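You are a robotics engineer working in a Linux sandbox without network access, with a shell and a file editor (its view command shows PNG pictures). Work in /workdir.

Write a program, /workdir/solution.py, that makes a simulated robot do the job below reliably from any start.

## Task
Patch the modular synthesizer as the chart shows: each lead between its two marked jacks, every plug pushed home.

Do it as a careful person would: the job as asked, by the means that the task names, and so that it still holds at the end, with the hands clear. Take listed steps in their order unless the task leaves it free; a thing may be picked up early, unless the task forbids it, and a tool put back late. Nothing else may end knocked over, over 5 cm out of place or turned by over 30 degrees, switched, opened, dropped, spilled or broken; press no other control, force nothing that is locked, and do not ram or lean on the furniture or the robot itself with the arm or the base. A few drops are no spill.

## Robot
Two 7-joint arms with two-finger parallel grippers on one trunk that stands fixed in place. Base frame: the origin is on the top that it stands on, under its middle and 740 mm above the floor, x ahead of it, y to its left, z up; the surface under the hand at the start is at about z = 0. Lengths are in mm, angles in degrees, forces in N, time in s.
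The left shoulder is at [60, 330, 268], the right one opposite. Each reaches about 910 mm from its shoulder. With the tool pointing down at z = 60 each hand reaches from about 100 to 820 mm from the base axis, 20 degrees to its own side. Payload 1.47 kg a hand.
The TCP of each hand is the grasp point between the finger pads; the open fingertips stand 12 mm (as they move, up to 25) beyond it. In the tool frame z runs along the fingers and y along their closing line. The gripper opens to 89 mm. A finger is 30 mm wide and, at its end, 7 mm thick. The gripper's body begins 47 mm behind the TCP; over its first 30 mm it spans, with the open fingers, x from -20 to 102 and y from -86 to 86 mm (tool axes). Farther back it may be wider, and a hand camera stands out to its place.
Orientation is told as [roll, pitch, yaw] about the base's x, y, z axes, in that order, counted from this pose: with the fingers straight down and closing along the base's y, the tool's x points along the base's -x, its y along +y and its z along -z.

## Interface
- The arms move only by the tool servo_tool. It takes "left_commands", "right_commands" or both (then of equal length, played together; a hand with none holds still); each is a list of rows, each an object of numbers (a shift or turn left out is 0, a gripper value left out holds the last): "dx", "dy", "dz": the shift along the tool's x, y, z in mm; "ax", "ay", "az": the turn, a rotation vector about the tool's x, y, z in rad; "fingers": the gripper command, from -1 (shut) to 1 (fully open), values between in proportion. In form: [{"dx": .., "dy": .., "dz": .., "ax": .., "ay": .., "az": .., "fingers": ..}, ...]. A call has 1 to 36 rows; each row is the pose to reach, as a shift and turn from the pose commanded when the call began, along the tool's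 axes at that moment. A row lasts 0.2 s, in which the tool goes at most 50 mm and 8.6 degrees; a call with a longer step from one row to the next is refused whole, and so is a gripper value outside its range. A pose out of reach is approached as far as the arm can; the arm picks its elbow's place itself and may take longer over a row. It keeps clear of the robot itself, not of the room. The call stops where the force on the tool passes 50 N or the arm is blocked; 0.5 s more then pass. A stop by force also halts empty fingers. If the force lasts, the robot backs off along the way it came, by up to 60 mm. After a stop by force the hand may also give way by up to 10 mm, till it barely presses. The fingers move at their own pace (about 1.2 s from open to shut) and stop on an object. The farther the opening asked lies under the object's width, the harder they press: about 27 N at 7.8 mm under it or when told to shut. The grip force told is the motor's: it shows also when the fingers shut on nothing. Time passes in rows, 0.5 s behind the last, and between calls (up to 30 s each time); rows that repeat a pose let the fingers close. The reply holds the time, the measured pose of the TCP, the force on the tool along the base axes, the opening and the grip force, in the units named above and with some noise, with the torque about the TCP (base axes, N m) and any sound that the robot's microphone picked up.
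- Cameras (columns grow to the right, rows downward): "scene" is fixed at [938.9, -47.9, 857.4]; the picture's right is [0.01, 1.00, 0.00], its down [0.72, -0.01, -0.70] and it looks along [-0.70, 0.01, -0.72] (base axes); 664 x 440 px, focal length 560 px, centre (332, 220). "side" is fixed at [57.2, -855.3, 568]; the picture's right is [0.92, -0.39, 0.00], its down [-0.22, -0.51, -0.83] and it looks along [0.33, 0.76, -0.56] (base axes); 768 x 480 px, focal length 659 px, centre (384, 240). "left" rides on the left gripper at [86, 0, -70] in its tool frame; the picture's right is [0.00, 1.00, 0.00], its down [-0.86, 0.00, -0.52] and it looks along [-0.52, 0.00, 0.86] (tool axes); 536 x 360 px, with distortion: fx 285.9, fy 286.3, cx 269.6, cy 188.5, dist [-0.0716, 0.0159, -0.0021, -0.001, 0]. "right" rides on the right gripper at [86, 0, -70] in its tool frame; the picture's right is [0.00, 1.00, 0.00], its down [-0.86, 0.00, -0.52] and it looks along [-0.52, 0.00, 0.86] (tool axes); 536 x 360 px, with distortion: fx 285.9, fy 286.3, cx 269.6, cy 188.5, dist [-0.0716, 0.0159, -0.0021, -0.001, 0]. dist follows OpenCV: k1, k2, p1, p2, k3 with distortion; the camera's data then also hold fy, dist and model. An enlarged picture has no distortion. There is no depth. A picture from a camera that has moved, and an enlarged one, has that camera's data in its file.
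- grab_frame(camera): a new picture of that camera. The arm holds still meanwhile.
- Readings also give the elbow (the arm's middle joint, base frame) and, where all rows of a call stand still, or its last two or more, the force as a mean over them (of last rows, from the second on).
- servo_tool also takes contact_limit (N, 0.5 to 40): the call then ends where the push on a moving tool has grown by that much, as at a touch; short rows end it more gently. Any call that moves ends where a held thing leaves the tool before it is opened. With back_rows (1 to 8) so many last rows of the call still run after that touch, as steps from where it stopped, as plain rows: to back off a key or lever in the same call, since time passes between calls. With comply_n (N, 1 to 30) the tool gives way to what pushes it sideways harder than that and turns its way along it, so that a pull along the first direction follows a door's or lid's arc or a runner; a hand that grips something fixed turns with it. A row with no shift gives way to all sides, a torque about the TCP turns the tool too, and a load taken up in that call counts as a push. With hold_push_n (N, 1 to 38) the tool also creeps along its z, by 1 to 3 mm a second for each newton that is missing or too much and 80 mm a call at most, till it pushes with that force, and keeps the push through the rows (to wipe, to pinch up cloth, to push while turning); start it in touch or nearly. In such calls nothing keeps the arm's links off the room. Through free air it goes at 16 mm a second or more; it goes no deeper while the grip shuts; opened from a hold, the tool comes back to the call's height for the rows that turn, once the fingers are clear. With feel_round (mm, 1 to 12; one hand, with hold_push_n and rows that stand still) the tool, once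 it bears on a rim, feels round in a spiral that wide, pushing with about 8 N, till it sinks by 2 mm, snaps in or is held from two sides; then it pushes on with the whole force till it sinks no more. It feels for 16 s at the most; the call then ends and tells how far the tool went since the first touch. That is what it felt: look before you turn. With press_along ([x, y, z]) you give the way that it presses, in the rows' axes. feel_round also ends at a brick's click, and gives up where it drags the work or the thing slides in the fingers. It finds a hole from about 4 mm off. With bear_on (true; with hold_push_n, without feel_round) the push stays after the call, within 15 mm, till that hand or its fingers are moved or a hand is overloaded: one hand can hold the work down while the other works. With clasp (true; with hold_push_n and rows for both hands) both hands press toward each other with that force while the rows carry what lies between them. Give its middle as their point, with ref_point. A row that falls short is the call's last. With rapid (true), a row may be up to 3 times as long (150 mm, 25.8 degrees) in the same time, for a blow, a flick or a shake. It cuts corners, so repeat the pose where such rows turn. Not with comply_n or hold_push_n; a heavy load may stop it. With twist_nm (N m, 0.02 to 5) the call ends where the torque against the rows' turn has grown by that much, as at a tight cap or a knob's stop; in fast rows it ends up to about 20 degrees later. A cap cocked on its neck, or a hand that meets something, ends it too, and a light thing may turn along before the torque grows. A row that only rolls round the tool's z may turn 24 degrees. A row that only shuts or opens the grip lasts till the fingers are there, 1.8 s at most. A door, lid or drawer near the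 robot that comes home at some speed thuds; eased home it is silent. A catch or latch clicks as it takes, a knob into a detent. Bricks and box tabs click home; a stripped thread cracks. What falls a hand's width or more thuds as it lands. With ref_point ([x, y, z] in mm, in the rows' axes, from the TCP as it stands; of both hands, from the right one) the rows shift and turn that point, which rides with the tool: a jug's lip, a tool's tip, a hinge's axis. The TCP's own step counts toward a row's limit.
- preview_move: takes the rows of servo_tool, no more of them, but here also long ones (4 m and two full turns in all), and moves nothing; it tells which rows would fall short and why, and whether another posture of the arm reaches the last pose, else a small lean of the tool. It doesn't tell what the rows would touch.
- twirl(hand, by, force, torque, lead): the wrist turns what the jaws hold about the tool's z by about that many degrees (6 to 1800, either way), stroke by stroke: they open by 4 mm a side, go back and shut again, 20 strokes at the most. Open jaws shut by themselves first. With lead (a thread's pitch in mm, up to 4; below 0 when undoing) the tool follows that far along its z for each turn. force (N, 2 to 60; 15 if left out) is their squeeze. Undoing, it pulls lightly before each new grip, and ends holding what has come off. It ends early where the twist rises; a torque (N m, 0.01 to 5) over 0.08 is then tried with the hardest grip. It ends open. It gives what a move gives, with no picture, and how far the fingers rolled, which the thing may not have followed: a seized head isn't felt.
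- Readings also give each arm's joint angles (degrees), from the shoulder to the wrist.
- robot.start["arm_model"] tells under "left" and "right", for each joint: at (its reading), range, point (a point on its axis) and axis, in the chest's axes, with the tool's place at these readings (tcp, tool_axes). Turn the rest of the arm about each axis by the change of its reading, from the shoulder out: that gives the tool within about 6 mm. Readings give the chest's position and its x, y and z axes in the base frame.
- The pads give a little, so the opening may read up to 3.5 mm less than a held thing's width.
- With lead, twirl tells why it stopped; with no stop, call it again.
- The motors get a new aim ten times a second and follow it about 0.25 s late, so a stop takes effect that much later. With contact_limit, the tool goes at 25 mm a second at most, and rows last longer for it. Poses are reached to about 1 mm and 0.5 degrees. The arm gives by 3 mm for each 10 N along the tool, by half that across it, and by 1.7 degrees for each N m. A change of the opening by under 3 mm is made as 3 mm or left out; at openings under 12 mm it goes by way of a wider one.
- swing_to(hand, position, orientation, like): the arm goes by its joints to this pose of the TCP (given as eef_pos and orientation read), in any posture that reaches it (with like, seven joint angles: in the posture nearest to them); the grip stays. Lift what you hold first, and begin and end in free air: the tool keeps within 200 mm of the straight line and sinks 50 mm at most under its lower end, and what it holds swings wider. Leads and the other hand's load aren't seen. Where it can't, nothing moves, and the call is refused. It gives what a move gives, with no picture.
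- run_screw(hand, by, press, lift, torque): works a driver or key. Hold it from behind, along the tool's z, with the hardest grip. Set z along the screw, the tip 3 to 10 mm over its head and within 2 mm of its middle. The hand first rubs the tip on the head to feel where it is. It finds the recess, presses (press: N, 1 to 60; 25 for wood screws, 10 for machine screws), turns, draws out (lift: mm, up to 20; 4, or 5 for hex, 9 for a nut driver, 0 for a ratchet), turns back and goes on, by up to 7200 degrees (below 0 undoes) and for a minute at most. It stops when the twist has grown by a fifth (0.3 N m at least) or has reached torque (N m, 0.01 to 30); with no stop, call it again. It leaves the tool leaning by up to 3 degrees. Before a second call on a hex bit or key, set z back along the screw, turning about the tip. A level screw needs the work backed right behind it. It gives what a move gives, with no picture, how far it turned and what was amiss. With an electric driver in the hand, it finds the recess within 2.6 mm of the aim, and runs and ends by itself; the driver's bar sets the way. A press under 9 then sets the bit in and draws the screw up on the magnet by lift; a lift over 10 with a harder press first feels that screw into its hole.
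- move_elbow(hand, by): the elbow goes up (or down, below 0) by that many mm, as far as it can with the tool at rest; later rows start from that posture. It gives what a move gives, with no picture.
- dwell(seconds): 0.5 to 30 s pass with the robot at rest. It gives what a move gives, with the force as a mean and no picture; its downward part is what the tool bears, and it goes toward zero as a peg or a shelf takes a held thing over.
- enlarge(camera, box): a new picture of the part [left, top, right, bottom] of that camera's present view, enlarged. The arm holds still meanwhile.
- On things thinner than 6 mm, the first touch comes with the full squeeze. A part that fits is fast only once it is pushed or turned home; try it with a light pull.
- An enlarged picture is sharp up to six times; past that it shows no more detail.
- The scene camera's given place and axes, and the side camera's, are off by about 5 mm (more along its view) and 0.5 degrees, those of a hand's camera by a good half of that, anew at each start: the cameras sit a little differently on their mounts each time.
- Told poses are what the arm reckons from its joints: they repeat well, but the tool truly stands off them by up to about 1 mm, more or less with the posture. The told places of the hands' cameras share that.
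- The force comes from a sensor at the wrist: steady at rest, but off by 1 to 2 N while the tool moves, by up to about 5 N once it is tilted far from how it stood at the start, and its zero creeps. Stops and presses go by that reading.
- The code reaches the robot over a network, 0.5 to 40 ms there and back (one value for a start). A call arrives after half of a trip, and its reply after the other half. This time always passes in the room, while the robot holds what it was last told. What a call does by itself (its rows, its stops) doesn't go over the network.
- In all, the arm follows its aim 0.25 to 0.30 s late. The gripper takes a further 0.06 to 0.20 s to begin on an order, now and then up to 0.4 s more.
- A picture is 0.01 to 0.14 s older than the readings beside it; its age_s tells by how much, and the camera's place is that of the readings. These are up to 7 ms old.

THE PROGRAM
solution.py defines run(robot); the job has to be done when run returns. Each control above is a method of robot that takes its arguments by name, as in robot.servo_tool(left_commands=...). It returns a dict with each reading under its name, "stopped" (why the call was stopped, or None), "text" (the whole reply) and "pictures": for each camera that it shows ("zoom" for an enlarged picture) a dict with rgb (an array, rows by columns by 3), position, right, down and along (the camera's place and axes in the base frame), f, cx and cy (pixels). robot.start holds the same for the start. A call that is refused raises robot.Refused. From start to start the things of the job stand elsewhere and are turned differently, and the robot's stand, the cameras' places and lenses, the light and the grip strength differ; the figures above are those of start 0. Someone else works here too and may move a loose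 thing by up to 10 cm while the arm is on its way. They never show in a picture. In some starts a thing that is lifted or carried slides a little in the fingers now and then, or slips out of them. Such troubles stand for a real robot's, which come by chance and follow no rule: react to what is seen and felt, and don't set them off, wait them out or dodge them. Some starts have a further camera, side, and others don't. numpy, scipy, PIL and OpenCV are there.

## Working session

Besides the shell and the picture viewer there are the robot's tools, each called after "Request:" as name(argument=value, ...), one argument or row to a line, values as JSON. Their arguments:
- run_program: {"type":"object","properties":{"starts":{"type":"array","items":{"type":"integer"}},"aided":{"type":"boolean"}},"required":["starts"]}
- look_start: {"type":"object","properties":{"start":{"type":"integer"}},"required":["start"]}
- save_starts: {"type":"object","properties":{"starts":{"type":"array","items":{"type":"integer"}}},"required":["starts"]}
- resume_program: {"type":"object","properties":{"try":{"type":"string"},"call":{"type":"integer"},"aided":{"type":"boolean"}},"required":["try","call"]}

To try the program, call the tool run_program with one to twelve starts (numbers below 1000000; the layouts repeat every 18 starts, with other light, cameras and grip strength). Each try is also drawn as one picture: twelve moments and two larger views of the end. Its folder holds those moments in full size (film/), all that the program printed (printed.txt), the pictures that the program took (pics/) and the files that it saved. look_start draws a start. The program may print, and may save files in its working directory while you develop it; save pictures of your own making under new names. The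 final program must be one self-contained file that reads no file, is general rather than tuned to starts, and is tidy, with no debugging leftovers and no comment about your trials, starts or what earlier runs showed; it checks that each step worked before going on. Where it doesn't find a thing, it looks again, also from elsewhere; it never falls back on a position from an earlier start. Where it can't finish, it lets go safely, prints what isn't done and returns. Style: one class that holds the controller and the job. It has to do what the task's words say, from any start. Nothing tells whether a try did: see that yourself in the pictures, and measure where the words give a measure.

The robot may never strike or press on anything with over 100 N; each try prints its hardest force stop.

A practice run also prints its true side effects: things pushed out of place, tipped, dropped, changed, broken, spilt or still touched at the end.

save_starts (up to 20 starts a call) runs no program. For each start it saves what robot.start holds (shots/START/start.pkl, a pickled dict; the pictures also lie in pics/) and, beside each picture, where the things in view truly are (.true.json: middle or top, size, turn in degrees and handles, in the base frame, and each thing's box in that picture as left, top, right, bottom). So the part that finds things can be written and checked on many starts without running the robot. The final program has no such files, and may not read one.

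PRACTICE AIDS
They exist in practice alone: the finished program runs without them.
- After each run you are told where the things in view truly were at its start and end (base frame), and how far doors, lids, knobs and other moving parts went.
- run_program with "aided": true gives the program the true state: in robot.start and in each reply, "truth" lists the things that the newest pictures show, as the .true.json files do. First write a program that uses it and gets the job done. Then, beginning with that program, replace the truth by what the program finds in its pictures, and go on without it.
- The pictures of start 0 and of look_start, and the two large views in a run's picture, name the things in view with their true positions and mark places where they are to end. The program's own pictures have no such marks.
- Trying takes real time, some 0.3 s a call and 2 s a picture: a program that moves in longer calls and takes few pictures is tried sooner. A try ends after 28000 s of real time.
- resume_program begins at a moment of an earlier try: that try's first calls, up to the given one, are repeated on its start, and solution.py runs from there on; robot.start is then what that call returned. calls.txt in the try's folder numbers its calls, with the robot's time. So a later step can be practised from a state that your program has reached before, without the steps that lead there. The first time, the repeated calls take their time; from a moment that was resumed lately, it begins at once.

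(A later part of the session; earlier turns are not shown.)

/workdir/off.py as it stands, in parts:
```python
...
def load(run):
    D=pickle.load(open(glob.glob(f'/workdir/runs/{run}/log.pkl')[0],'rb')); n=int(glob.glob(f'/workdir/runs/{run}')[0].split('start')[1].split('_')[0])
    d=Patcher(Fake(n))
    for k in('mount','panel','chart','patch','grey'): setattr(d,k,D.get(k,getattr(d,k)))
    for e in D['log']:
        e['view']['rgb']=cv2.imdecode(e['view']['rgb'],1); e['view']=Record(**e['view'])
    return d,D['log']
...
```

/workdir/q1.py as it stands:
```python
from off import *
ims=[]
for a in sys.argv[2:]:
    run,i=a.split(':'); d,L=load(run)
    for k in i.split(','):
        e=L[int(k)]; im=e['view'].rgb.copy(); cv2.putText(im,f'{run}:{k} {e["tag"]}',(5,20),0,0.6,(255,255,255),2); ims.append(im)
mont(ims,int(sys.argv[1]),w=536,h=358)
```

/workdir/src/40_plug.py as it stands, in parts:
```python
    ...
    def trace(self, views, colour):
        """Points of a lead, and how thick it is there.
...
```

View /workdir/v/a.png

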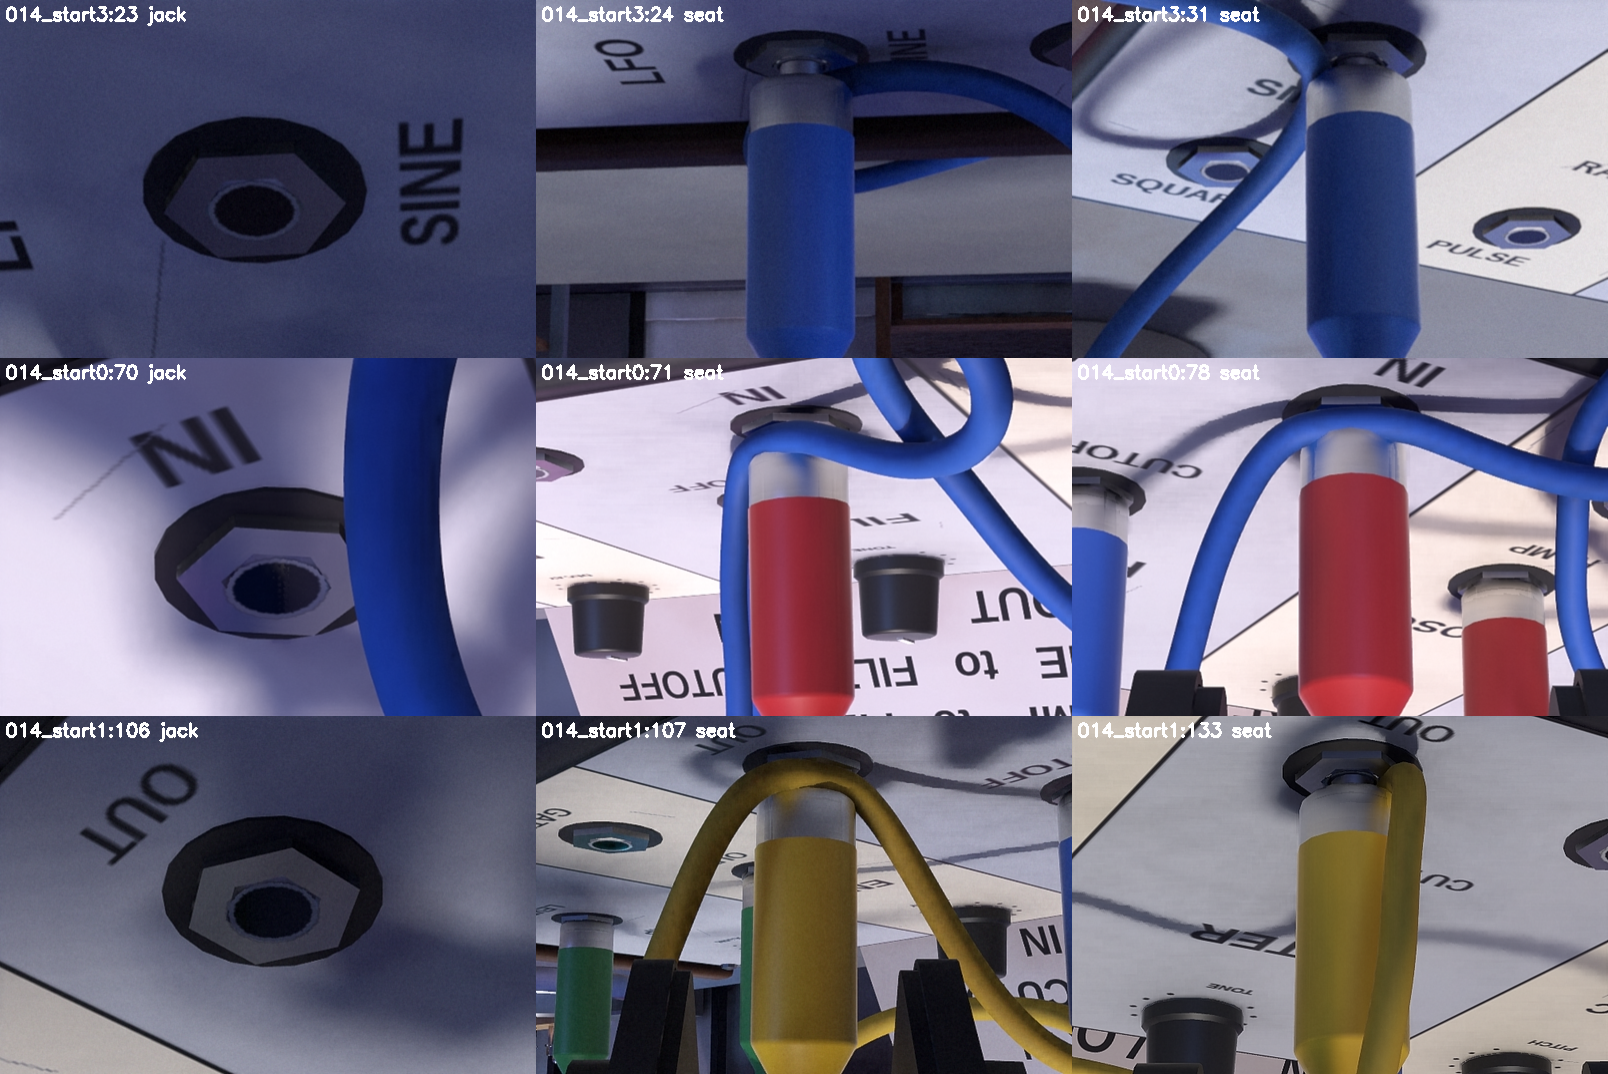

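```bash
cd /workdir; grep -n "" runs/014_start2/trace.txt | awk -F'[c ]' '{print}' | sed -n '/c5[3-9][0-9]/,$p' | cut -c1-250; sed -n '560,572p;698,706p' runs/014_start2/calls.txt | cut -c1-400
```

```text
126:[c530 644s p141]  measure True [31.2  0.1 63.7] slant 45.8 s0.81 w 15.6 F (-1 -1 -0)
127:[c534 650s p141]   REFUSED swing_to it found no way there; nothing moved
128:[c538 660s p142]  measure True [30.8  1.2 64.1] slant 45.6 s0.69 w 16.0 F (1 -1 -1)
129:[c538 660s p142] CARRY 216 (23 -35 20 165 -117 -6 -51) snag 0
130:[c542 666s p143] ENTER True tries 1
131:[c553 676s p143] PRESS False 9.0/-0 14.0/3 16.7/5 18.2/7 19.9/9 22.2/9 24.6/12 25.4/15 25.8/21 26.3/25
132:[c553 676s p143] !! no snap FILTER OUT 32
133:[c567 692s p143] !! STOP servo_tool stopped in row 2 (right hand): the force on the tool passed its limit at 109 N (the readings are from after the stop); t
134:[c568 692s p143] PRESS False 4.3/-1 15.9/-0 18.3/-1 21.7/-1 24.6/-1 26.7/2 27.5/5 28.4/9 28.6/16 28.8/20 29.4/28
135:[c568 692s p143] !! no snap FILTER OUT 42
136:[c573 698s p144] SEAT False ['FILTER OUT 4.9']
137:[c574 698s p144] !! seat failed ['FILTER OUT 4.9']
138:[c591 724s p150] SURVEY right y(293 -45 28) az180 el-90 s1.00
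139:[c592 724s p150] PLAN y(293 -45 28) az180 el-90 s1.00 -> FILTER OUT slant 62 behind 0 side [-0.9  0.5  0. ] J(88 21 6 128 -50 82 -25) cost -32.5 nos 0 1s
140:[c609 745s p150] PRESS False 25.5/-0 25.6/8 26.0/13 26.6/21 27.8/23 29.5/24 31.6/24 32.2/26 33.1/28 33.9/30 34.3/32
141:[c609 745s p150] !! no snap FILTER OUT 32
142:[c611 748s p150]   touch shift seat (272 -36 97) (1 -1 -3)
143:[c613 750s p150] PRESS False 38.0/-1
144:[c613 750s p150] !! no snap FILTER OUT 42
145:[c615 752s p150]   touch shift seat (268 -33 102) (1 -1 -3)
146:[c618 756s p151] SEAT False ['FILTER OUT 5.1']
147:[c619 756s p151] !! seat failed ['FILTER OUT 5.1']
148:[c633 769s p157] SURVEY right y(293 -45 28) az180 el-90 s1.00
149:[c634 769s p157] PLAN y(293 -45 28) az180 el-90 s1.00 -> FILTER OUT slant 36 behind 0 side [0.9 0.5 0. ] J(42 34 0 92 7 89 10) cost -28.6 nos 0 1s
150:[c649 794s p157] PRESS True 25.2/0 25.3/9 27.5/10 28.4/15 ['heard: snap'] 28.9/20
151:[c652 799s p157]   touch shift seat (346 -14 120) (-2 -0 -2)
152:[c654 800s p158] SEAT True ['FILTER OUT nan']
153:[c656 802s p158]   touch leg travel (341 -21 121) (-3 2 0)
154:[c657 803s p158]   travel failed (340 -468 383) (-36 -14 -10 109 24 110 -131) at (340 -20 117) (40 26 4 101 6 88 12)
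155:[c658 805s p158]   touch leg travel (341 -20 120) (-2 2 0)
156:[c659 805s p158]   travel failed (340 -468 383) (-162 -70 49 97 49 160 164) at (341 -20 118) (40 26 4 101 6 88 12)
157:[c660 807s p158]   touch leg travel (342 -20 120) (-2 2 1)
158:[c661 808s p158]   travel failed (390 -468 383) (-33 -7 -8 102 27 108 -128) at (342 -20 119) (40 26 4 101 6 88 13)
159:[c662 810s p158]   touch leg travel (342 -21 120) (-2 2 1)
160:[c663 811s p158]   travel failed (340 -527 382) (-44 -4 -9 99 23 114 -138) at (341 -20 120) (40 26 4 101 6 88 13)
161:[c664 812s p158]   touch leg travel (341 -20 120) (-2 2 1)
162:[c665 813s p158]   travel failed (390 -527 382) (-41 2 -7 92 26 113 -134) at (342 -21 120) (40 26 4 101 6 88 13)
163:[c666 815s p158]   touch leg travel (342 -20 120) (-3 3 0)
164:[c667 816s p158]   travel failed (340 -469 433) (-36 -12 -10 99 25 117 -128) at (343 -21 121) (40 26 4 101 6 88 13)
165:[c668 817s p158]   touch leg travel (343 -21 121) (-3 3 1)
166:[c669 818s p158]   travel failed (390 -469 433) (-34 -5 -8 92 28 116 -125) at (343 -21 121) (40 26 4 101 5 88 14)
167:[c670 820s p158]   touch leg travel (342 -20 121) (-3 3 0)
168:[c671 820s p158]   travel failed (340 -528 433) (-44 -2 -8 89 25 122 -135) at (342 -21 121) (40 26 4 101 5 88 14)
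169:[c672 822s p158]   touch leg travel (342 -21 122) (-3 4 1)
170:[c673 823s p158]   travel failed (390 -528 433) (-42 4 -6 82 28 120 -130) at (342 -20 121) (40 26 5 101 5 88 14)
171:[c679 828s p162] CHECK left ['OSC RAMP 0.5', 'FILTER IN 0.3', 'LFO SINE 0.7', 'FILTER CUTOFF 0.7']
172:[c682 836s p162]   touch leg travel (340 -21 121) (-4 3 1)
173:[c683 837s p162]   travel failed (385 -322 305) (-1 -25 -5 128 10 83 68) at (342 -20 120) (40 27 5 100 5 89 14)
174:[c684 838s p162]   touch leg travel (342 -20 121) (-2 3 2)
175:[c685 839s p162]   travel failed (420 -323 306) (-1 -12 -5 116 10 90 70) at (343 -20 119) (40 27 5 100 5 89 14)
176:[c686 841s p162]   touch leg travel (341 -20 120) (-4 3 2)
177:[c687 842s p162]   travel failed (352 -322 303) (-3 -38 -5 139 11 79 66) at (343 -20 119) (40 27 5 100 5 89 15)
178:[c688 843s p162]   touch leg travel (342 -20 120) (-3 3 1)
179:[c689 844s p162]   travel failed (386 -326 347) (1 -26 -5 122 7 88 71) at (342 -20 119) (40 27 5 100 5 89 14)
180:[c690 846s p162]   touch leg travel (342 -20 120) (-3 3 1)
181:[c691 847s p162]   travel failed (286 -306 317) (3 -52 -4 143 6 88 105) at (343 -20 119) (40 27 5 100 5 89 15)
182:[c692 848s p162]   touch leg travel (342 -20 120) (-3 3 1)
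183:[c693 849s p162]   travel failed (286 -306 317) (124 -107 -22 134 -45 138 -163) at (343 -20 120) (40 27 5 100 5 89 15)
184:[c694 851s p162]   touch leg travel (343 -20 120) (-3 2 -1)
185:[c695 852s p162]   travel failed (319 -305 316) (3 -38 -5 135 7 89 104) at (343 -19 120) (40 27 5 99 5 89 15)
186:[c696 854s p162]   touch leg travel (343 -20 122) (-2 2 1)
187:[c697 854s p162]   travel failed (319 -305 316) (127 -107 -27 126 -47 140 -164) at (344 -20 122) (40 27 5 99 5 89 15)
188:[c698 858s p162]   touch leg travel (356 -32 164) (-0 2 -2)
189:[c699 860s p162]   touch leg travel (350 -27 148) (-1 -1 3)
190:[c699 860s p162]   travel failed (253 -306 319) (3 -67 -4 150 5 89 106) at (350 -27 148) (39 23 5 100 4 91 16)
191:[c700 862s p162] !! STOP swing_to stopped (right hand): the force on the tool passed its limit at 58 N (the readings are from after the stop); the command
192:[c700 862s p162]   travel failed (253 -306 319) (123 -106 -16 141 -41 136 -161) at (363 -57 220) (48 6 -7 109 3 86 -20)
193:[c701 864s p162] !! STOP swing_to stopped (right hand): the force on the tool passed its limit at 59 N (the readings are from after the stop); the command
194:[c702 865s p162]   touch leg travel (365 -64 219) (-2 7 -9)
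195:[c703 866s p162]   travel failed (285 -310 361) (6 -49 -4 134 3 94 109) at (364 -58 221) (47 6 -6 109 3 86 -20)
196:[c704 868s p162] !! STOP swing_to stopped (right hand): the force on the tool passed its limit at 60 N (the readings are from after the stop); the command
197:[c705 869s p162]   touch leg travel (358 -62 227) (-2 6 -8)
198:[c706 870s p162]   travel failed (285 -310 361) (129 -98 -20 125 -41 142 -158) at (365 -60 224) (46 6 -6 108 2 87 -20)
199:[c716 877s p168] CHECK right ['AMP LEVEL nan', 'ENV OUT -0.3', 'AMP IN 0.1', 'FILTER OUT nan', 'AMP LEVEL -0.3', 'FILTER OUT 1.3']
560 688.7 s servo_tool
561 689.6 s servo_tool
562 690.5 s servo_tool
563 691.6 s servo_tool
564 692.3 s servo_tool
565 693.4 s servo_tool
566 695.2 s servo_tool
567 696.7 s servo_tool
568 697.6 s servo_tool
569 697.6 s enlarge
570 697.6 s grab_frame
571 702.5 s servo_tool
572 706.4 s servo_tool
698 865.2 s servo_tool
699 866.1 s servo_tool
700 868.0 s swing_to
701 869.2 s servo_tool
702 870.2 s servo_tool
703 872.7 s swing_to
704 873.9 s swing_to
705 875.2 s swing_to
706 875.2 s enlarge
```

```bash
cd /workdir; python3 q1.py 3 014_start2:142,143,150 014_start7:66,67,126,127 014_start5:41,42 014_start11:55,56 014_start1:189
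```

```text
(no output)
```

View /workdir/v/a.png

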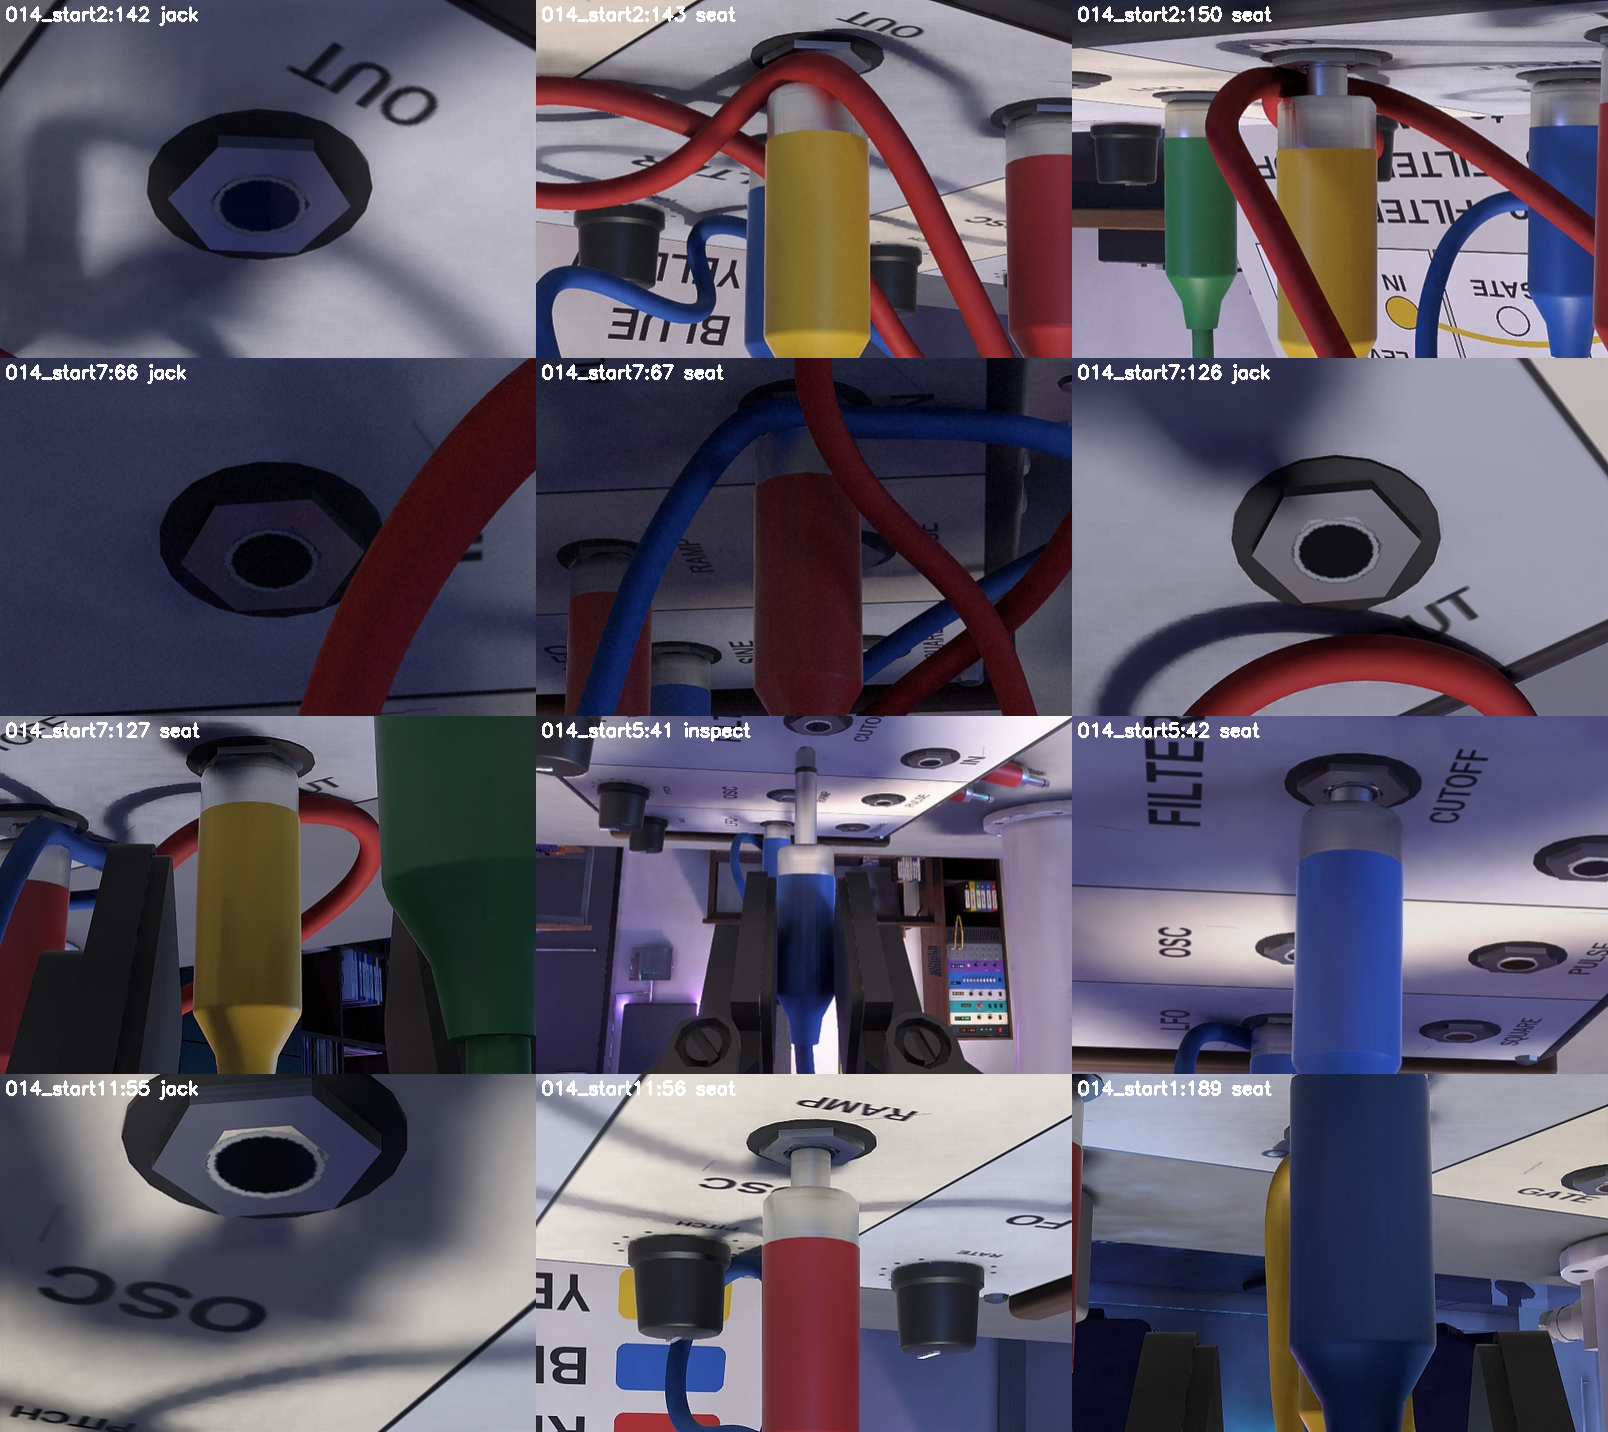

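```bash
cd /workdir; python3 q1.py 3 014_start3:22 014_start0:69 014_start1:105 014_start2:141 014_start7:65,125; grep -n -B3 -A3 "p22\]\|p23\]" runs/014_start3/trace.txt | head -0; ls runs/014_start0/pics | head -40 | tr '\n' ' '
```

```text
000_left.json 000_left.png 000_right.json 000_right.png 000_scene.json 000_scene.png 000_side.json 000_side.png 007_right.json 007_right.png 010_right.json 010_right.png 012_right.json 012_right.png 014_right.json 014_right.png 016_right.json 016_right.png 019_right.json 019_right.png 021_right.json 021_right.png 028_left.json 028_left.png 031_left.json 031_left.png 033_left.json 033_left.png 035_left.json 035_left.png 037_left.json 037_left.png 040_left.json 040_left.png 047_left.json 047_left.png 050_left.json 050_left.png 052_left.json 052_left.png 
```

View /workdir/v/a.png

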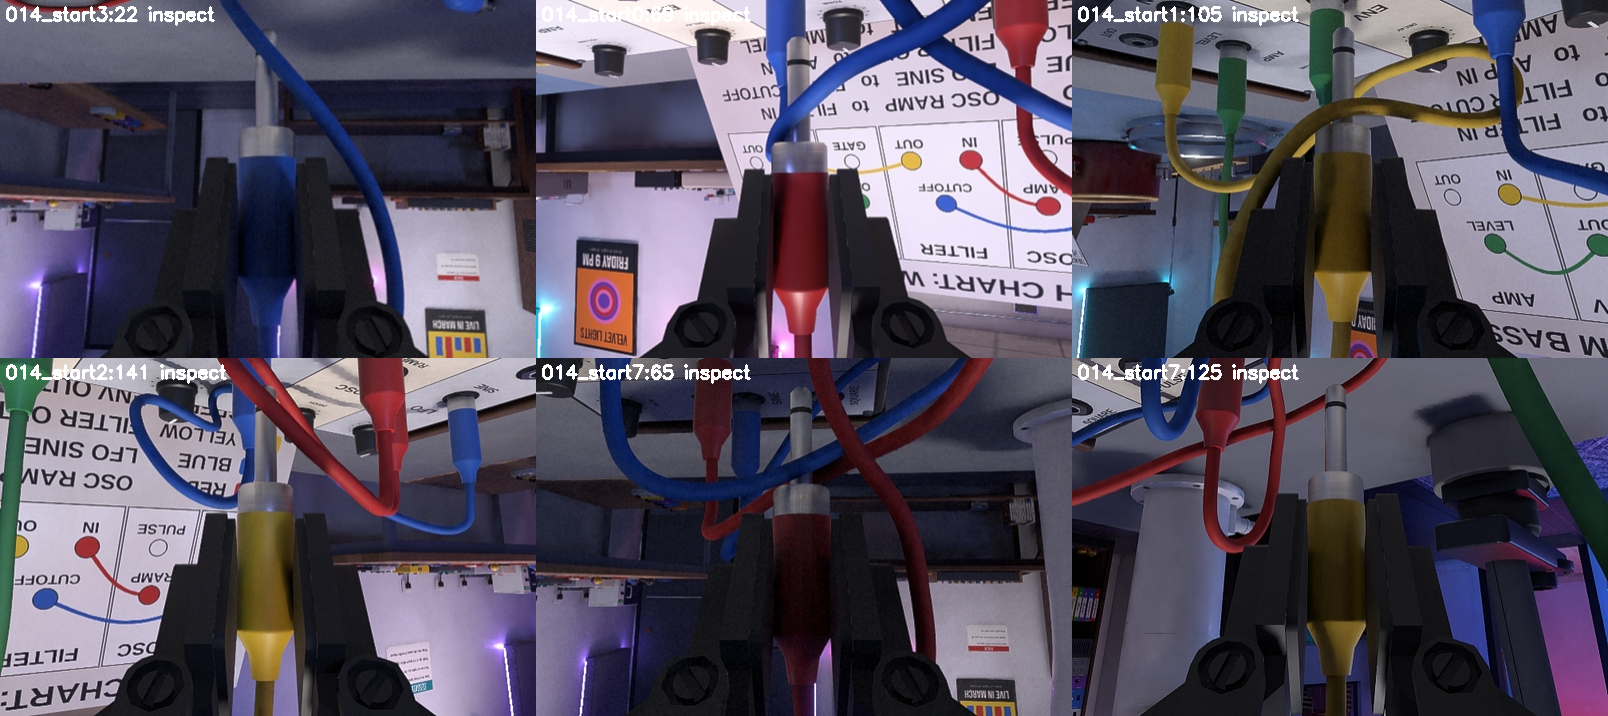

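```bash
cd /workdir; cat > q2.py <<'E'
from off import *
d,L=load(sys.argv[1])
for k in sys.argv[2:]:
    e=L[int(k)]; h=e['view'].hand; print(k,e['tag'],e['n'],e['pose'][0],np.degrees(e['joints'][h]))
print(np.degrees(d.arm['right'].limits).T)
E
python3 q2.py 014_start2 141 142 143; for s in 0 5 11 14; do echo == $s; grep -B7 "take failed" runs/014_start$s/trace.txt | grep -v SURVEY | cut -c1-170; done
```

```text
141 inspect 538 [274.1 -59.8 165.1] [  22.7  -35.4   20.3  165.  -117.    -6.2  -50.8]
142 jack 540 [274.1 -59.8 165.1] [  22.7  -35.4   20.3  165.  -117.    -6.2  -50.8]
143 seat 573 [237.6 -85.4 134.6] [  34.8  -42.6   15.   175.3 -119.4    0.4  -46.9]
[[-175. -116. -175.   -3. -175.  -95. -175.]
 [ 175.  118.  175.  181.  175.  178.  175.]]
== 0
[c126 148s p37] PRESS True 9.0/-0 14.0/5 16.7/5 17.1/13 18.9/14 23.2/10 26.0/10 ['heard: snap'] 29.3/9
[c132 152s p38] SEAT True ['FILTER CUTOFF nan']
[c151 173s p44] PLAN r(72 183 6) az205 el0 s0.99 -> OSC RAMP slant 45 behind 0 side [ 0.1 -0.1  1. ] J(17 -21 2 167 27 75 -151) cost 7.3 nos 0 3s
[c154 178s p45]  inspect r(71 183 7) az205 el1 s0.82
[c156 181s p46]  inspect r(70 183 6) az205 el1 s0.84
[c157 183s p46]   touch lower take (133 208 30) (-0 0 2)
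[c158 186s p46] !! take failed r(71 183 7) az205 el1 s1.00
--
[c885 1101s p206] SEAT True ['FILTER IN nan']
[c904 1124s p213] CHECK left ['LFO SINE 0.3', 'FILTER CUTOFF 0.5', 'OSC RAMP 0.1', 'FILTER IN nan', 'FILTER IN 3.1']
[c904 1124s p213] !! unseated {'FILTER IN'}
[c918 1141s p219] CHECK right ['AMP LEVEL 0.3', 'AMP IN -0.1', 'ENV OUT -0.1', 'FILTER OUT nan', 'FILTER OUT -0.7']
[c943 1168s p228] PLAN r(243 5 27) az180 el-90 s1.00 -> FILTER IN slant 36 behind 0 side [0. 1. 0.] J(19 -33 26 174 83 39 65) cost -18.3 nos 0 1s
[c949 1185s p228]   touch lower take (242 49 96) (-2 3 -1)
[c950 1190s p228] !! take failed r(243 5 27) az180 el-90 s1.00
--
[c1220 1535s p284] PRESS False 3.1/-2 14.3/-0 15.9/0 18.8/1 20.3/4 22.2/7 23.0/12 23.5/16 24.7/22
[c1220 1535s p284] !! no snap FILTER IN 42
[c1225 1542s p285] SEAT False ['FILTER IN 2.9']
[c1226 1542s p285] !! seat failed ['FILTER IN 2.9']
[c1249 1564s p294] PLAN r(243 5 27) az180 el-90 s1.00 -> FILTER IN slant 36 behind 0 side [0. 1. 0.] J(19 -32 26 174 83 38 65) cost -3.1 nos 0 2s
[c1257 1583s p294]   touch lower take (242 34 96) (-2 4 0)
[c1258 1586s p294] !! take failed r(243 5 27) az180 el-90 s1.00
== 5
[c159 189s p42] !! no snap FILTER CUTOFF 42
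[c164 197s p43] SEAT True ['FILTER CUTOFF nan']
[c180 211s p49] PLAN r(142 216 5) az157 el0 s0.96 -> OSC RAMP slant 54 behind 0 side [-0.  -0.1  1. ] J(71 -8 -30 150 2 73 -160) cost 7.7 nos 0 3s
[c183 218s p50]  inspect r(140 216 6) az157 el1 s0.84
[c185 220s p51]  inspect r(140 216 6) az157 el1 s0.84
[c186 222s p51]   touch lower take (199 187 31) (0 -0 1)
[c187 225s p51] !! take failed r(140 216 6) az157 el1 s1.00
[c201 237s p57] PLAN r(161 260 5) az157 el0 s0.95 -> OSC RAMP slant 54 behind 0 side [-0.  -0.1  1. ] J(88 -15 -55 152 -10 74 -157) cost 11.6 nos 0 3s
[c204 245s p58]  inspect r(159 260 5) az157 el0 s0.84
[c206 247s p59]  inspect r(159 260 6) az157 el1 s0.84
[c207 250s p59]   touch lower take (217 232 31) (-0 -0 1)
[c208 252s p59] !! take failed r(159 260 5) az157 el0 s1.00
[c222 264s p65] PLAN r(142 216 5) az156 el0 s0.95 -> OSC RAMP slant 54 behind 0 side [-0.  -0.1  1. ] J(72 -8 -31 150 2 73 -160) cost 15.7 nos 0 3s
[c225 272s p66]  inspect r(140 216 6) az157 el1 s0.83
[c227 274s p67]  inspect r(140 216 6) az157 el1 s0.83
[c228 276s p67]   touch lower take (199 188 31) (0 0 0)
[c229 279s p67] !! take failed r(140 216 6) az157 el1 s1.00
[c243 291s p73] PLAN r(160 260 5) az157 el0 s0.95 -> OSC RAMP slant 54 behind 0 side [-0.  -0.1  1. ] J(87 -15 -55 152 -9 74 -157) cost 19.3 nos 0 3s
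[c246 299s p74]  inspect r(159 261 5) az157 el1 s0.84
[c248 301s p75]  inspect r(159 260 5) az157 el1 s0.83
[c249 304s p75]   touch lower take (217 232 31) (-0 -0 1)
[c250 306s p75] !! take failed r(159 261 5) az157 el1 s1.00
--
[c533 657s p154] PRESS True 24.2/-0 24.2/7 24.2/12 25.2/17 ['heard: snap'] 28.5/15
[c537 663s p155] SEAT True ['FILTER CUTOFF 0.1']
[c562 688s p164] PLAN r(143 215 5) az157 el0 s0.97 -> OSC RAMP slant 54 behind 0 side [-0.  -0.1  1. ] J(70 -7 -29 150 3 73 -160) cost 23.6 nos 0 4s
[c565 697s p165]  inspect r(140 216 6) az157 el0 s0.83
[c567 700s p166]  inspect r(140 216 6) az157 el1 s0.84
[c568 702s p166]   touch lower take (200 188 31) (1 -0 0)
[c569 705s p166] !! take failed r(140 216 6) az157 el0 s1.00
--
[c671 836s p192] PRESS True 9.4/1 14.3/4 16.3/7 16.9/13 17.9/17 23.4/12 25.7/13 ['heard: snap'] 28.8/13
[c675 842s p193] SEAT True ['OSC RAMP -0.1']
[c699 865s p202] PLAN r(143 217 5) az156 el0 s0.95 -> FILTER IN slant 54 behind 0 side [-0.  -0.1  1. ] J(73 -8 -31 150 2 73 -160) cost 12.0 nos 0 4s
[c702 874s p203]  inspect r(142 218 6) az155 el1 s0.84
[c704 877s p204]  inspect r(142 218 6) az155 el1 s0.82
[c705 879s p204]   touch lower take (200 188 31) (1 -0 0)
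[c706 882s p204] !! take failed r(142 218 6) az155 el1 s1.00
[c729 904s p213] PLAN r(143 217 5) az156 el0 s0.95 -> FILTER IN slant 54 behind 0 side [-0.  -0.1  1. ] J(73 -8 -32 150 2 73 -160) cost 20.0 nos 0 3s
[c732 912s p214]  inspect r(142 218 6) az155 el0 s0.84
[c734 914s p215]  inspect r(142 218 6) az155 el1 s0.84
[c735 916s p215]   touch lower take (200 188 31) (0 0 1)
[c736 919s p215] !! take failed r(142 218 6) az155 el0 s1.00
== 11
[c127 146s p36] PRESS True 8.6/0 13.9/7 16.7/9 17.6/14 18.5/20 19.6/23 23.7/18 26.5/18 ['heard: snap'] 29.8/18
[c131 152s p37] SEAT True ['FILTER CUTOFF -0.1']
[c147 168s p43] PLAN r(137 217 6) az160 el0 s0.99 -> OSC RAMP slant 54 behind 0 side [-0.  -0.1  1. ] J(66 -9 -26 151 3 73 -158) cost 6.4 nos 0 4s
[c150 175s p44]  inspect r(137 218 7) az161 el1 s0.82
[c152 177s p45]  inspect r(136 219 6) az161 el1 s0.82
[c153 180s p45]   touch lower take (196 194 31) (0 0 1)
[c154 182s p45] !! take failed r(137 218 7) az161 el1 s1.00
== 14
[c294 348s p81]  measure True [43.7  0.7 48.9] slant 61.8 s0.85 w 15.8 F (-0 0 -0)
[c294 348s p81] CARRY 144 (75 -16 7 160 -51 81 -34) snag 0
[c298 354s p82] ENTER True tries 1
[c307 362s p82] PRESS True 9.4/0 14.4/3 17.4/3 19.5/8 20.9/12 24.5/9 27.9/9 ['heard: snap'] 30.8/10
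[c311 368s p83] SEAT True ['AMP LEVEL 0.1']
[c327 383s p89] PLAN g(181 -297 9) az195 el0 s0.97 -> None slant -70 behind 187 side [-0.6  0.1  0.8] J(22 -36 -6 168 -16 36 33) cost 0.0 nos 0 5s
[c338 408s p89] !! take failed g(181 -297 9) az195 el0 s0.97
```

```bash
cd /workdir; cat > q3.py <<'E'
import re,glob,numpy as np
for f in sorted(glob.glob('runs/014_start*/trace.txt')):
    T={int(l.split()[0]):float(l.split()[1]) for l in open(f.replace('trace','calls')) if l.split()[0].isdigit()}
    J=None
    for l in open(f):
        m=re.match(r'\[c(\d+)',l)
        if 'CARRY' in l or 'PLAN' in l: J=re.findall(r'\(([-\d ]{14,})\)',l)[-1:] 
        if 'PRESS' in l:
            n=len(re.findall(r'\d/-?\d',l)); c=int(m[1])
            dt=[round(T[k]-T[k-1],1) for k in range(c-n+2,c)]
            if dt and max(dt)>1.25: print(f[5:17],c,J,dt)
E
python3 q3.py; head -5 runs/014_start2/calls.txt
```

```text
014_start0/t 276 ['70 -29 11 167 -83 38 -54'] [1.0, 0.9, 0.9, 0.9, 1.5, 1.9, 0.8]
014_start0/t 381 ['48 33 1 95 11 87 15'] [0.9, 0.9, 0.9, 1.5, 0.9, 0.7, 0.7, 0.8]
014_start0/t 733 ['62 -26 -14 167 -155 -3 -36'] [0.9, 0.9, 1.4, 1.0, 0.9, 0.9, 0.7, 0.8, 1.4]
014_start0/t 1013 ['86 14 7 129 -39 68 -32'] [0.9, 0.9, 0.9, 1.0, 1.4, 0.9, 0.9, 0.8]
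014_start0/t 1067 ['62 -26 -14 167 -155 -3 -36'] [1.0, 0.9, 0.9, 0.9, 1.9, 1.5, 1.2]
014_start1/t 410 ['74 13 4 117 -37 83 -38'] [1.0, 0.9, 1.0, 2.1, 1.5, 0.9, 0.9, 1.0]
014_start1/t 673 ['81 15 6 127 -44 70 -35'] [0.7, 0.8, 0.7, 0.8, 1.5]
014_start1/t 688 ['81 15 6 127 -44 70 -35'] [0.9, 1.0, 0.9, 1.0, 1.4, 1.0, 0.7, 2.0, 0.9]
014_start1/t 737 ['26 22 -2 117 37 75 33'] [0.7, 0.8, 0.7, 0.7, 0.8, 0.7, 0.8, 0.7, 0.8, 0.7, 1.6]
014_start1/t 812 ['87 25 4 119 -47 80 -32'] [0.7, 0.8, 0.7, 1.4]
014_start11/ 209 ['69 -19 4 163 -67 70 -39'] [1.0, 1.6, 2.5]
014_start14/ 191 ['79 -29 3 167 -85 43 -54'] [1.0, 1.0, 1.0, 1.0, 0.8, 0.8, 1.6]
014_start14/ 241 ['75 22 2 104 -30 91 -34'] [1.0, 1.0, 1.0, 1.0, 1.0, 0.8, 0.8, 1.8]
014_start14/ 513 ['32 -31 11 154 8 56 157'] [0.8, 1.0, 1.0, 0.9, 0.8, 1.6, 1.9, 2.6]
014_start14/ 566 ['75 -16 7 146 -36 64 -54'] [1.0, 1.0, 0.8, 0.8, 1.5, 1.9, 2.6]
014_start2/t 553 ['23 -35 20 165 -117 -6 -51'] [0.9, 0.9, 0.7, 0.7, 0.7, 2.0, 2.4, 1.1]
014_start2/t 568 ['23 -35 20 165 -117 -6 -51'] [0.9, 0.9, 0.9, 0.9, 1.1, 0.7, 1.1, 1.8, 1.5]
014_start2/t 609 ['88 21 6 128 -50 82 -25'] [0.8, 0.8, 0.7, 0.7, 0.7, 0.7, 1.5, 1.7, 1.1]
014_start2/t 649 ['42 34 0 92 7 89 10'] [1.5, 1.9, 1.8]
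014_start3/t 100 ['62 18 -2 109 -24 93 -27'] [0.9, 1.0, 0.9, 1.0, 0.9, 1.0, 0.9, 1.5, 1.0]
014_start3/t 149 ['20 18 -3 118 28 72 31'] [0.9, 1.0, 0.9, 1.0, 0.9, 1.0, 0.9, 1.5]
014_start5/t 454 ['79 13 4 122 -47 84 -38'] [0.9, 0.8, 0.7, 1.1, 0.8, 0.7, 0.8, 1.5]
014_start5/t 533 ['25 21 -3 115 30 71 35'] [0.8, 0.7, 1.6]
014_start5/t 671 ['20 16 -0 112 22 93 23'] [0.9, 1.0, 0.8, 0.7, 1.2, 1.8]
014_start5/t 826 ['72 -10 5 146 -49 66 -49'] [0.8, 0.9, 0.8, 0.7, 1.6, 1.9]
014_start7/t 267 ['56 27 15 96 -24 101 -19'] [1.5]
014_start7/t 969 ['80 18 5 122 -39 70 -42'] [0.9, 1.0, 1.4, 1.5, 1.0, 0.9, 0.9]
1 1.6 s servo_tool
2 3.1 s servo_tool
3 4.5 s swing_to
4 6.0 s swing_to
5 7.3 s swing_to
```

```bash
cd /workdir; cat > q3.py <<'E'
import re,glob,numpy as np
for f in sorted(glob.glob('runs/014_start*/trace.txt')):
    T={int(l.split()[0]):float(l.split()[1]) for l in open(f.replace('trace','calls')) if l.split()[0].isdigit()}
    J=None; off=0
    for l in open(f):
        m=re.match(r'\[c(\d+)',l); off+='REFUSED' in l
        if 'CARRY' in l or 'PLAN' in l: J=re.findall(r'\(([-\d ]{14,})\)',l)[-1:] 
        if 'CARRY' in l and int(m[1]) in (65,246,376,538,243): print(f,l.strip()[:60],int(m[1])-off,T[int(m[1])-off])
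        if 'PRESS' in l:
            n=len(re.findall(r'\d/-?\d',l)); c=int(m[1])-off
            dt=[round(T[k]-T[k-1],1) for k in range(c-n+2,c+1)]
            if dt and max(dt)>1.35: print(f[5:17],c,J,dt)
E
python3 q3.py; sed -n '555,566p' runs/014_start2/calls.txt; grep "c567" runs/014_start2/trace.txt; cat src/30_see.py | sed -n 1,75p
```

```text
runs/014_start0/trace.txt [c65 78s p23] CARRY 264 (61 6 2 125 -23 89 -23) snag 0 65 77.9
runs/014_start0/trace.txt [c246 296s p70] CARRY 156 (70 -29 11 167 -83 38 -54) snag 0 245 295.9
014_start0/t 275 ['70 -29 11 167 -83 38 -54'] [1.0, 1.0, 0.9, 0.9, 0.9, 1.5, 1.9, 0.8]
014_start0/t 380 ['48 33 1 95 11 87 15'] [1.7, 0.9, 0.9, 0.9, 1.5, 0.9, 0.7, 0.7, 0.8]
014_start0/t 732 ['62 -26 -14 167 -155 -3 -36'] [1.0, 0.9, 0.9, 1.4, 1.0, 0.9, 0.9, 0.7, 0.8, 1.4]
014_start0/t 1012 ['86 14 7 129 -39 68 -32'] [1.0, 0.9, 0.9, 0.9, 1.0, 1.4, 0.9, 0.9, 0.8]
014_start0/t 1066 ['62 -26 -14 167 -155 -3 -36'] [0.9, 1.0, 0.9, 0.9, 0.9, 1.9, 1.5, 1.2]
runs/014_start1/trace.txt [c376 445s p106] CARRY 132 (74 13 4 117 -37 83 -38) snag 0 376 444.7
014_start1/t 410 ['74 13 4 117 -37 83 -38'] [1.0, 0.9, 1.0, 2.1, 1.5, 0.9, 0.9, 1.0, 0.8]
014_start1/t 686 ['81 15 6 127 -44 70 -35'] [0.9, 1.0, 0.9, 1.0, 0.9, 1.0, 1.4, 1.0, 0.7, 2.0]
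014_start11/ 209 ['69 -19 4 163 -67 70 -39'] [1.0, 1.6, 2.5, 1.4]
runs/014_start2/trace.txt [c538 660s p142] CARRY 216 (23 -35 20 165 -117 -6 -51) snag  534 660.5
runs/014_start3/trace.txt [c65 83s p23] CARRY 264 (62 18 -2 109 -24 93 -27) snag 0 65 83.0
014_start3/t 100 ['62 18 -2 109 -24 93 -27'] [0.9, 1.0, 0.9, 1.0, 0.9, 1.0, 0.9, 1.5, 1.0, 0.7]
014_start3/t 149 ['20 18 -3 118 28 72 31'] [0.9, 1.0, 0.9, 1.0, 0.9, 1.0, 0.9, 1.5, 1.8]
runs/014_start7/trace.txt [c243 302s p66] CARRY 264 (56 27 15 96 -24 101 -19) snag 0 243 301.6
014_start7/t 267 ['56 27 15 96 -24 101 -19'] [1.5, 0.8]
014_start7/t 969 ['80 18 5 122 -39 70 -42'] [0.9, 1.0, 1.4, 1.5, 1.0, 0.9, 0.9, 0.8]
555 684.1 s servo_tool
556 685.1 s servo_tool
557 686.0 s servo_tool
558 686.9 s servo_tool
559 687.8 s servo_tool
560 688.7 s servo_tool
561 689.6 s servo_tool
562 690.5 s servo_tool
563 691.6 s servo_tool
564 692.3 s servo_tool
565 693.4 s servo_tool
566 695.2 s servo_tool
[c567 692s p143] !! STOP servo_tool stopped in row 2 (right hand): the force on the tool passed its limit at 109 N (the readings are from after the stop); t
    # ---------------------------------------------------------------- pictures

    def look(self, hand, points=None):
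        """A picture from the hand's camera, enlarged around points if these are given."""
        if points is None:
            picture = self.call("grab_frame", camera=hand)["pictures"][hand]
        else:
            pixels = self.project(self.whole_view(hand), points)
            size = np.array(self.robot.start["pictures"][hand]["rgb"].shape[1::-1], float)
            half = size / 2 * np.clip(np.max(np.ptp(pixels, axis=0) / size), 1 / 6, 1)
            middle = np.clip((pixels.min(0) + pixels.max(0)) / 2, half, size - half)
            box = np.r_[middle - half, middle + half].round().astype(int).tolist()
            picture = self.call("enlarge", camera=hand, box=box)["pictures"]["zoom"]
        return self.view(hand, picture, np.array([picture[key] for key in ("right", "down", "along")]),
                         np.array(picture["position"]))

    def whole_view(self, hand):
        """The camera as it stands now, without a new picture."""
        place, axes = self.pose(hand)
        return self.view(hand, self.robot.start["pictures"][hand], LENS_AXES @ axes.T, place + axes @ LENS)

    def view(self, hand, picture, axes, place):
        return Record(hand=hand, rgb=picture["rgb"], told_place=place, told_axes=axes, width=self.width(hand),
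                      focus=np.array([picture["f"], picture.get("fy", picture["f"])]), maps={},
                      centre=np.array([picture["cx"], picture["cy"]]), dist=picture.get("dist"))

    def camera(self, view):
        """Place and axes of a view's camera, corrected for the way it sits on its mount."""
        mount = self.mount[view.hand]
        return (view.told_place + mount[:3] @ view.told_axes,
                Rotation.from_rotvec(mount[3:]).as_matrix() @ view.told_axes)

    def project(self, view, points):
        """Pixels of points; those far outside the lens's field come out far outside the picture."""
        place, axes = self.camera(view)
        local = (points - place) @ axes.T
        depth = np.maximum(local[..., 2], 1e-3)
        x, y = np.clip(local[..., 0] / depth, -1.6, 1.6), np.clip(local[..., 1] / depth, -1.6, 1.6)
        if view.dist is not None:
            k1, k2, p1, p2, k3 = view.dist
            square = x * x + y * y
            scale = 1 + square * (k1 + square * (k2 + square * k3))
            x, y = (x * scale + 2 * p1 * x * y + p2 * (square + 2 * x * x),
                    y * scale + 2 * p2 * x * y + p1 * (square + 2 * y * y))
        return np.stack([x, y], -1) * view.focus + view.centre

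    def rays(self, view, pixels):
        matrix = np.array([[view.focus[0], 0, view.centre[0]], [0, view.focus[1], view.centre[1]], [0, 0, 1]])
        flat = cv2.undistortPoints(np.array(pixels, float).reshape(-1, 1, 2), matrix, view.dist)[:, 0]
        return self.unit(np.c_[flat, np.ones(len(flat))] @ self.camera(view)[1])

    def sample(self, view, name, points):
        """Values of one of a view's maps at points in space; nan where they are out of sight."""
        pixels = self.project(view, points)
        return map_coordinates(self.layer(view, name), [pixels[..., 1], pixels[..., 0]], order=1, cval=np.nan)

    @staticmethod
    def chroma(rgb):
        """Log ratios of red and of blue to green."""
        red, green, blue = np.log(rgb + 8.0).transpose(2, 0, 1)
        return np.array([red - green, blue - green], np.float32)

    def layer(self, view, name):
        """A map of a picture: log brightness ('light'), a channel's root, or how much it is of a colour."""
        if not view.maps:
            rgb = cv2.GaussianBlur(view.rgb.astype(np.float32), (0, 0), 0.6)
            warm, cold = self.chroma(rgb) - self.grey[view.hand]
            tints = {"red": (warm + np.minimum(cold, -0.2 * cold) - 0.22) / 0.4,
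                     "blue": np.maximum(np.minimum((-warm - 0.09) / 0.17, (cold + 0.4 * warm) / 0.15),
                                        (cold - 2 * np.maximum(warm, 0) - 0.85) / 0.3),
                     "yellow": (-cold - np.abs(warm - 0.1) - 0.17) / 0.35,
                     "green": np.minimum((-warm - 0.1) / 0.25, (-cold - 0.4 * warm) / 0.2)}
            view.maps = {colour: np.clip(tint, 0, 1) for colour, tint in tints.items()}
            view.maps["any"] = np.max(list(view.maps.values()), 0)
            view.maps["light"] = np.log(rgb.mean(2) + 8)
```

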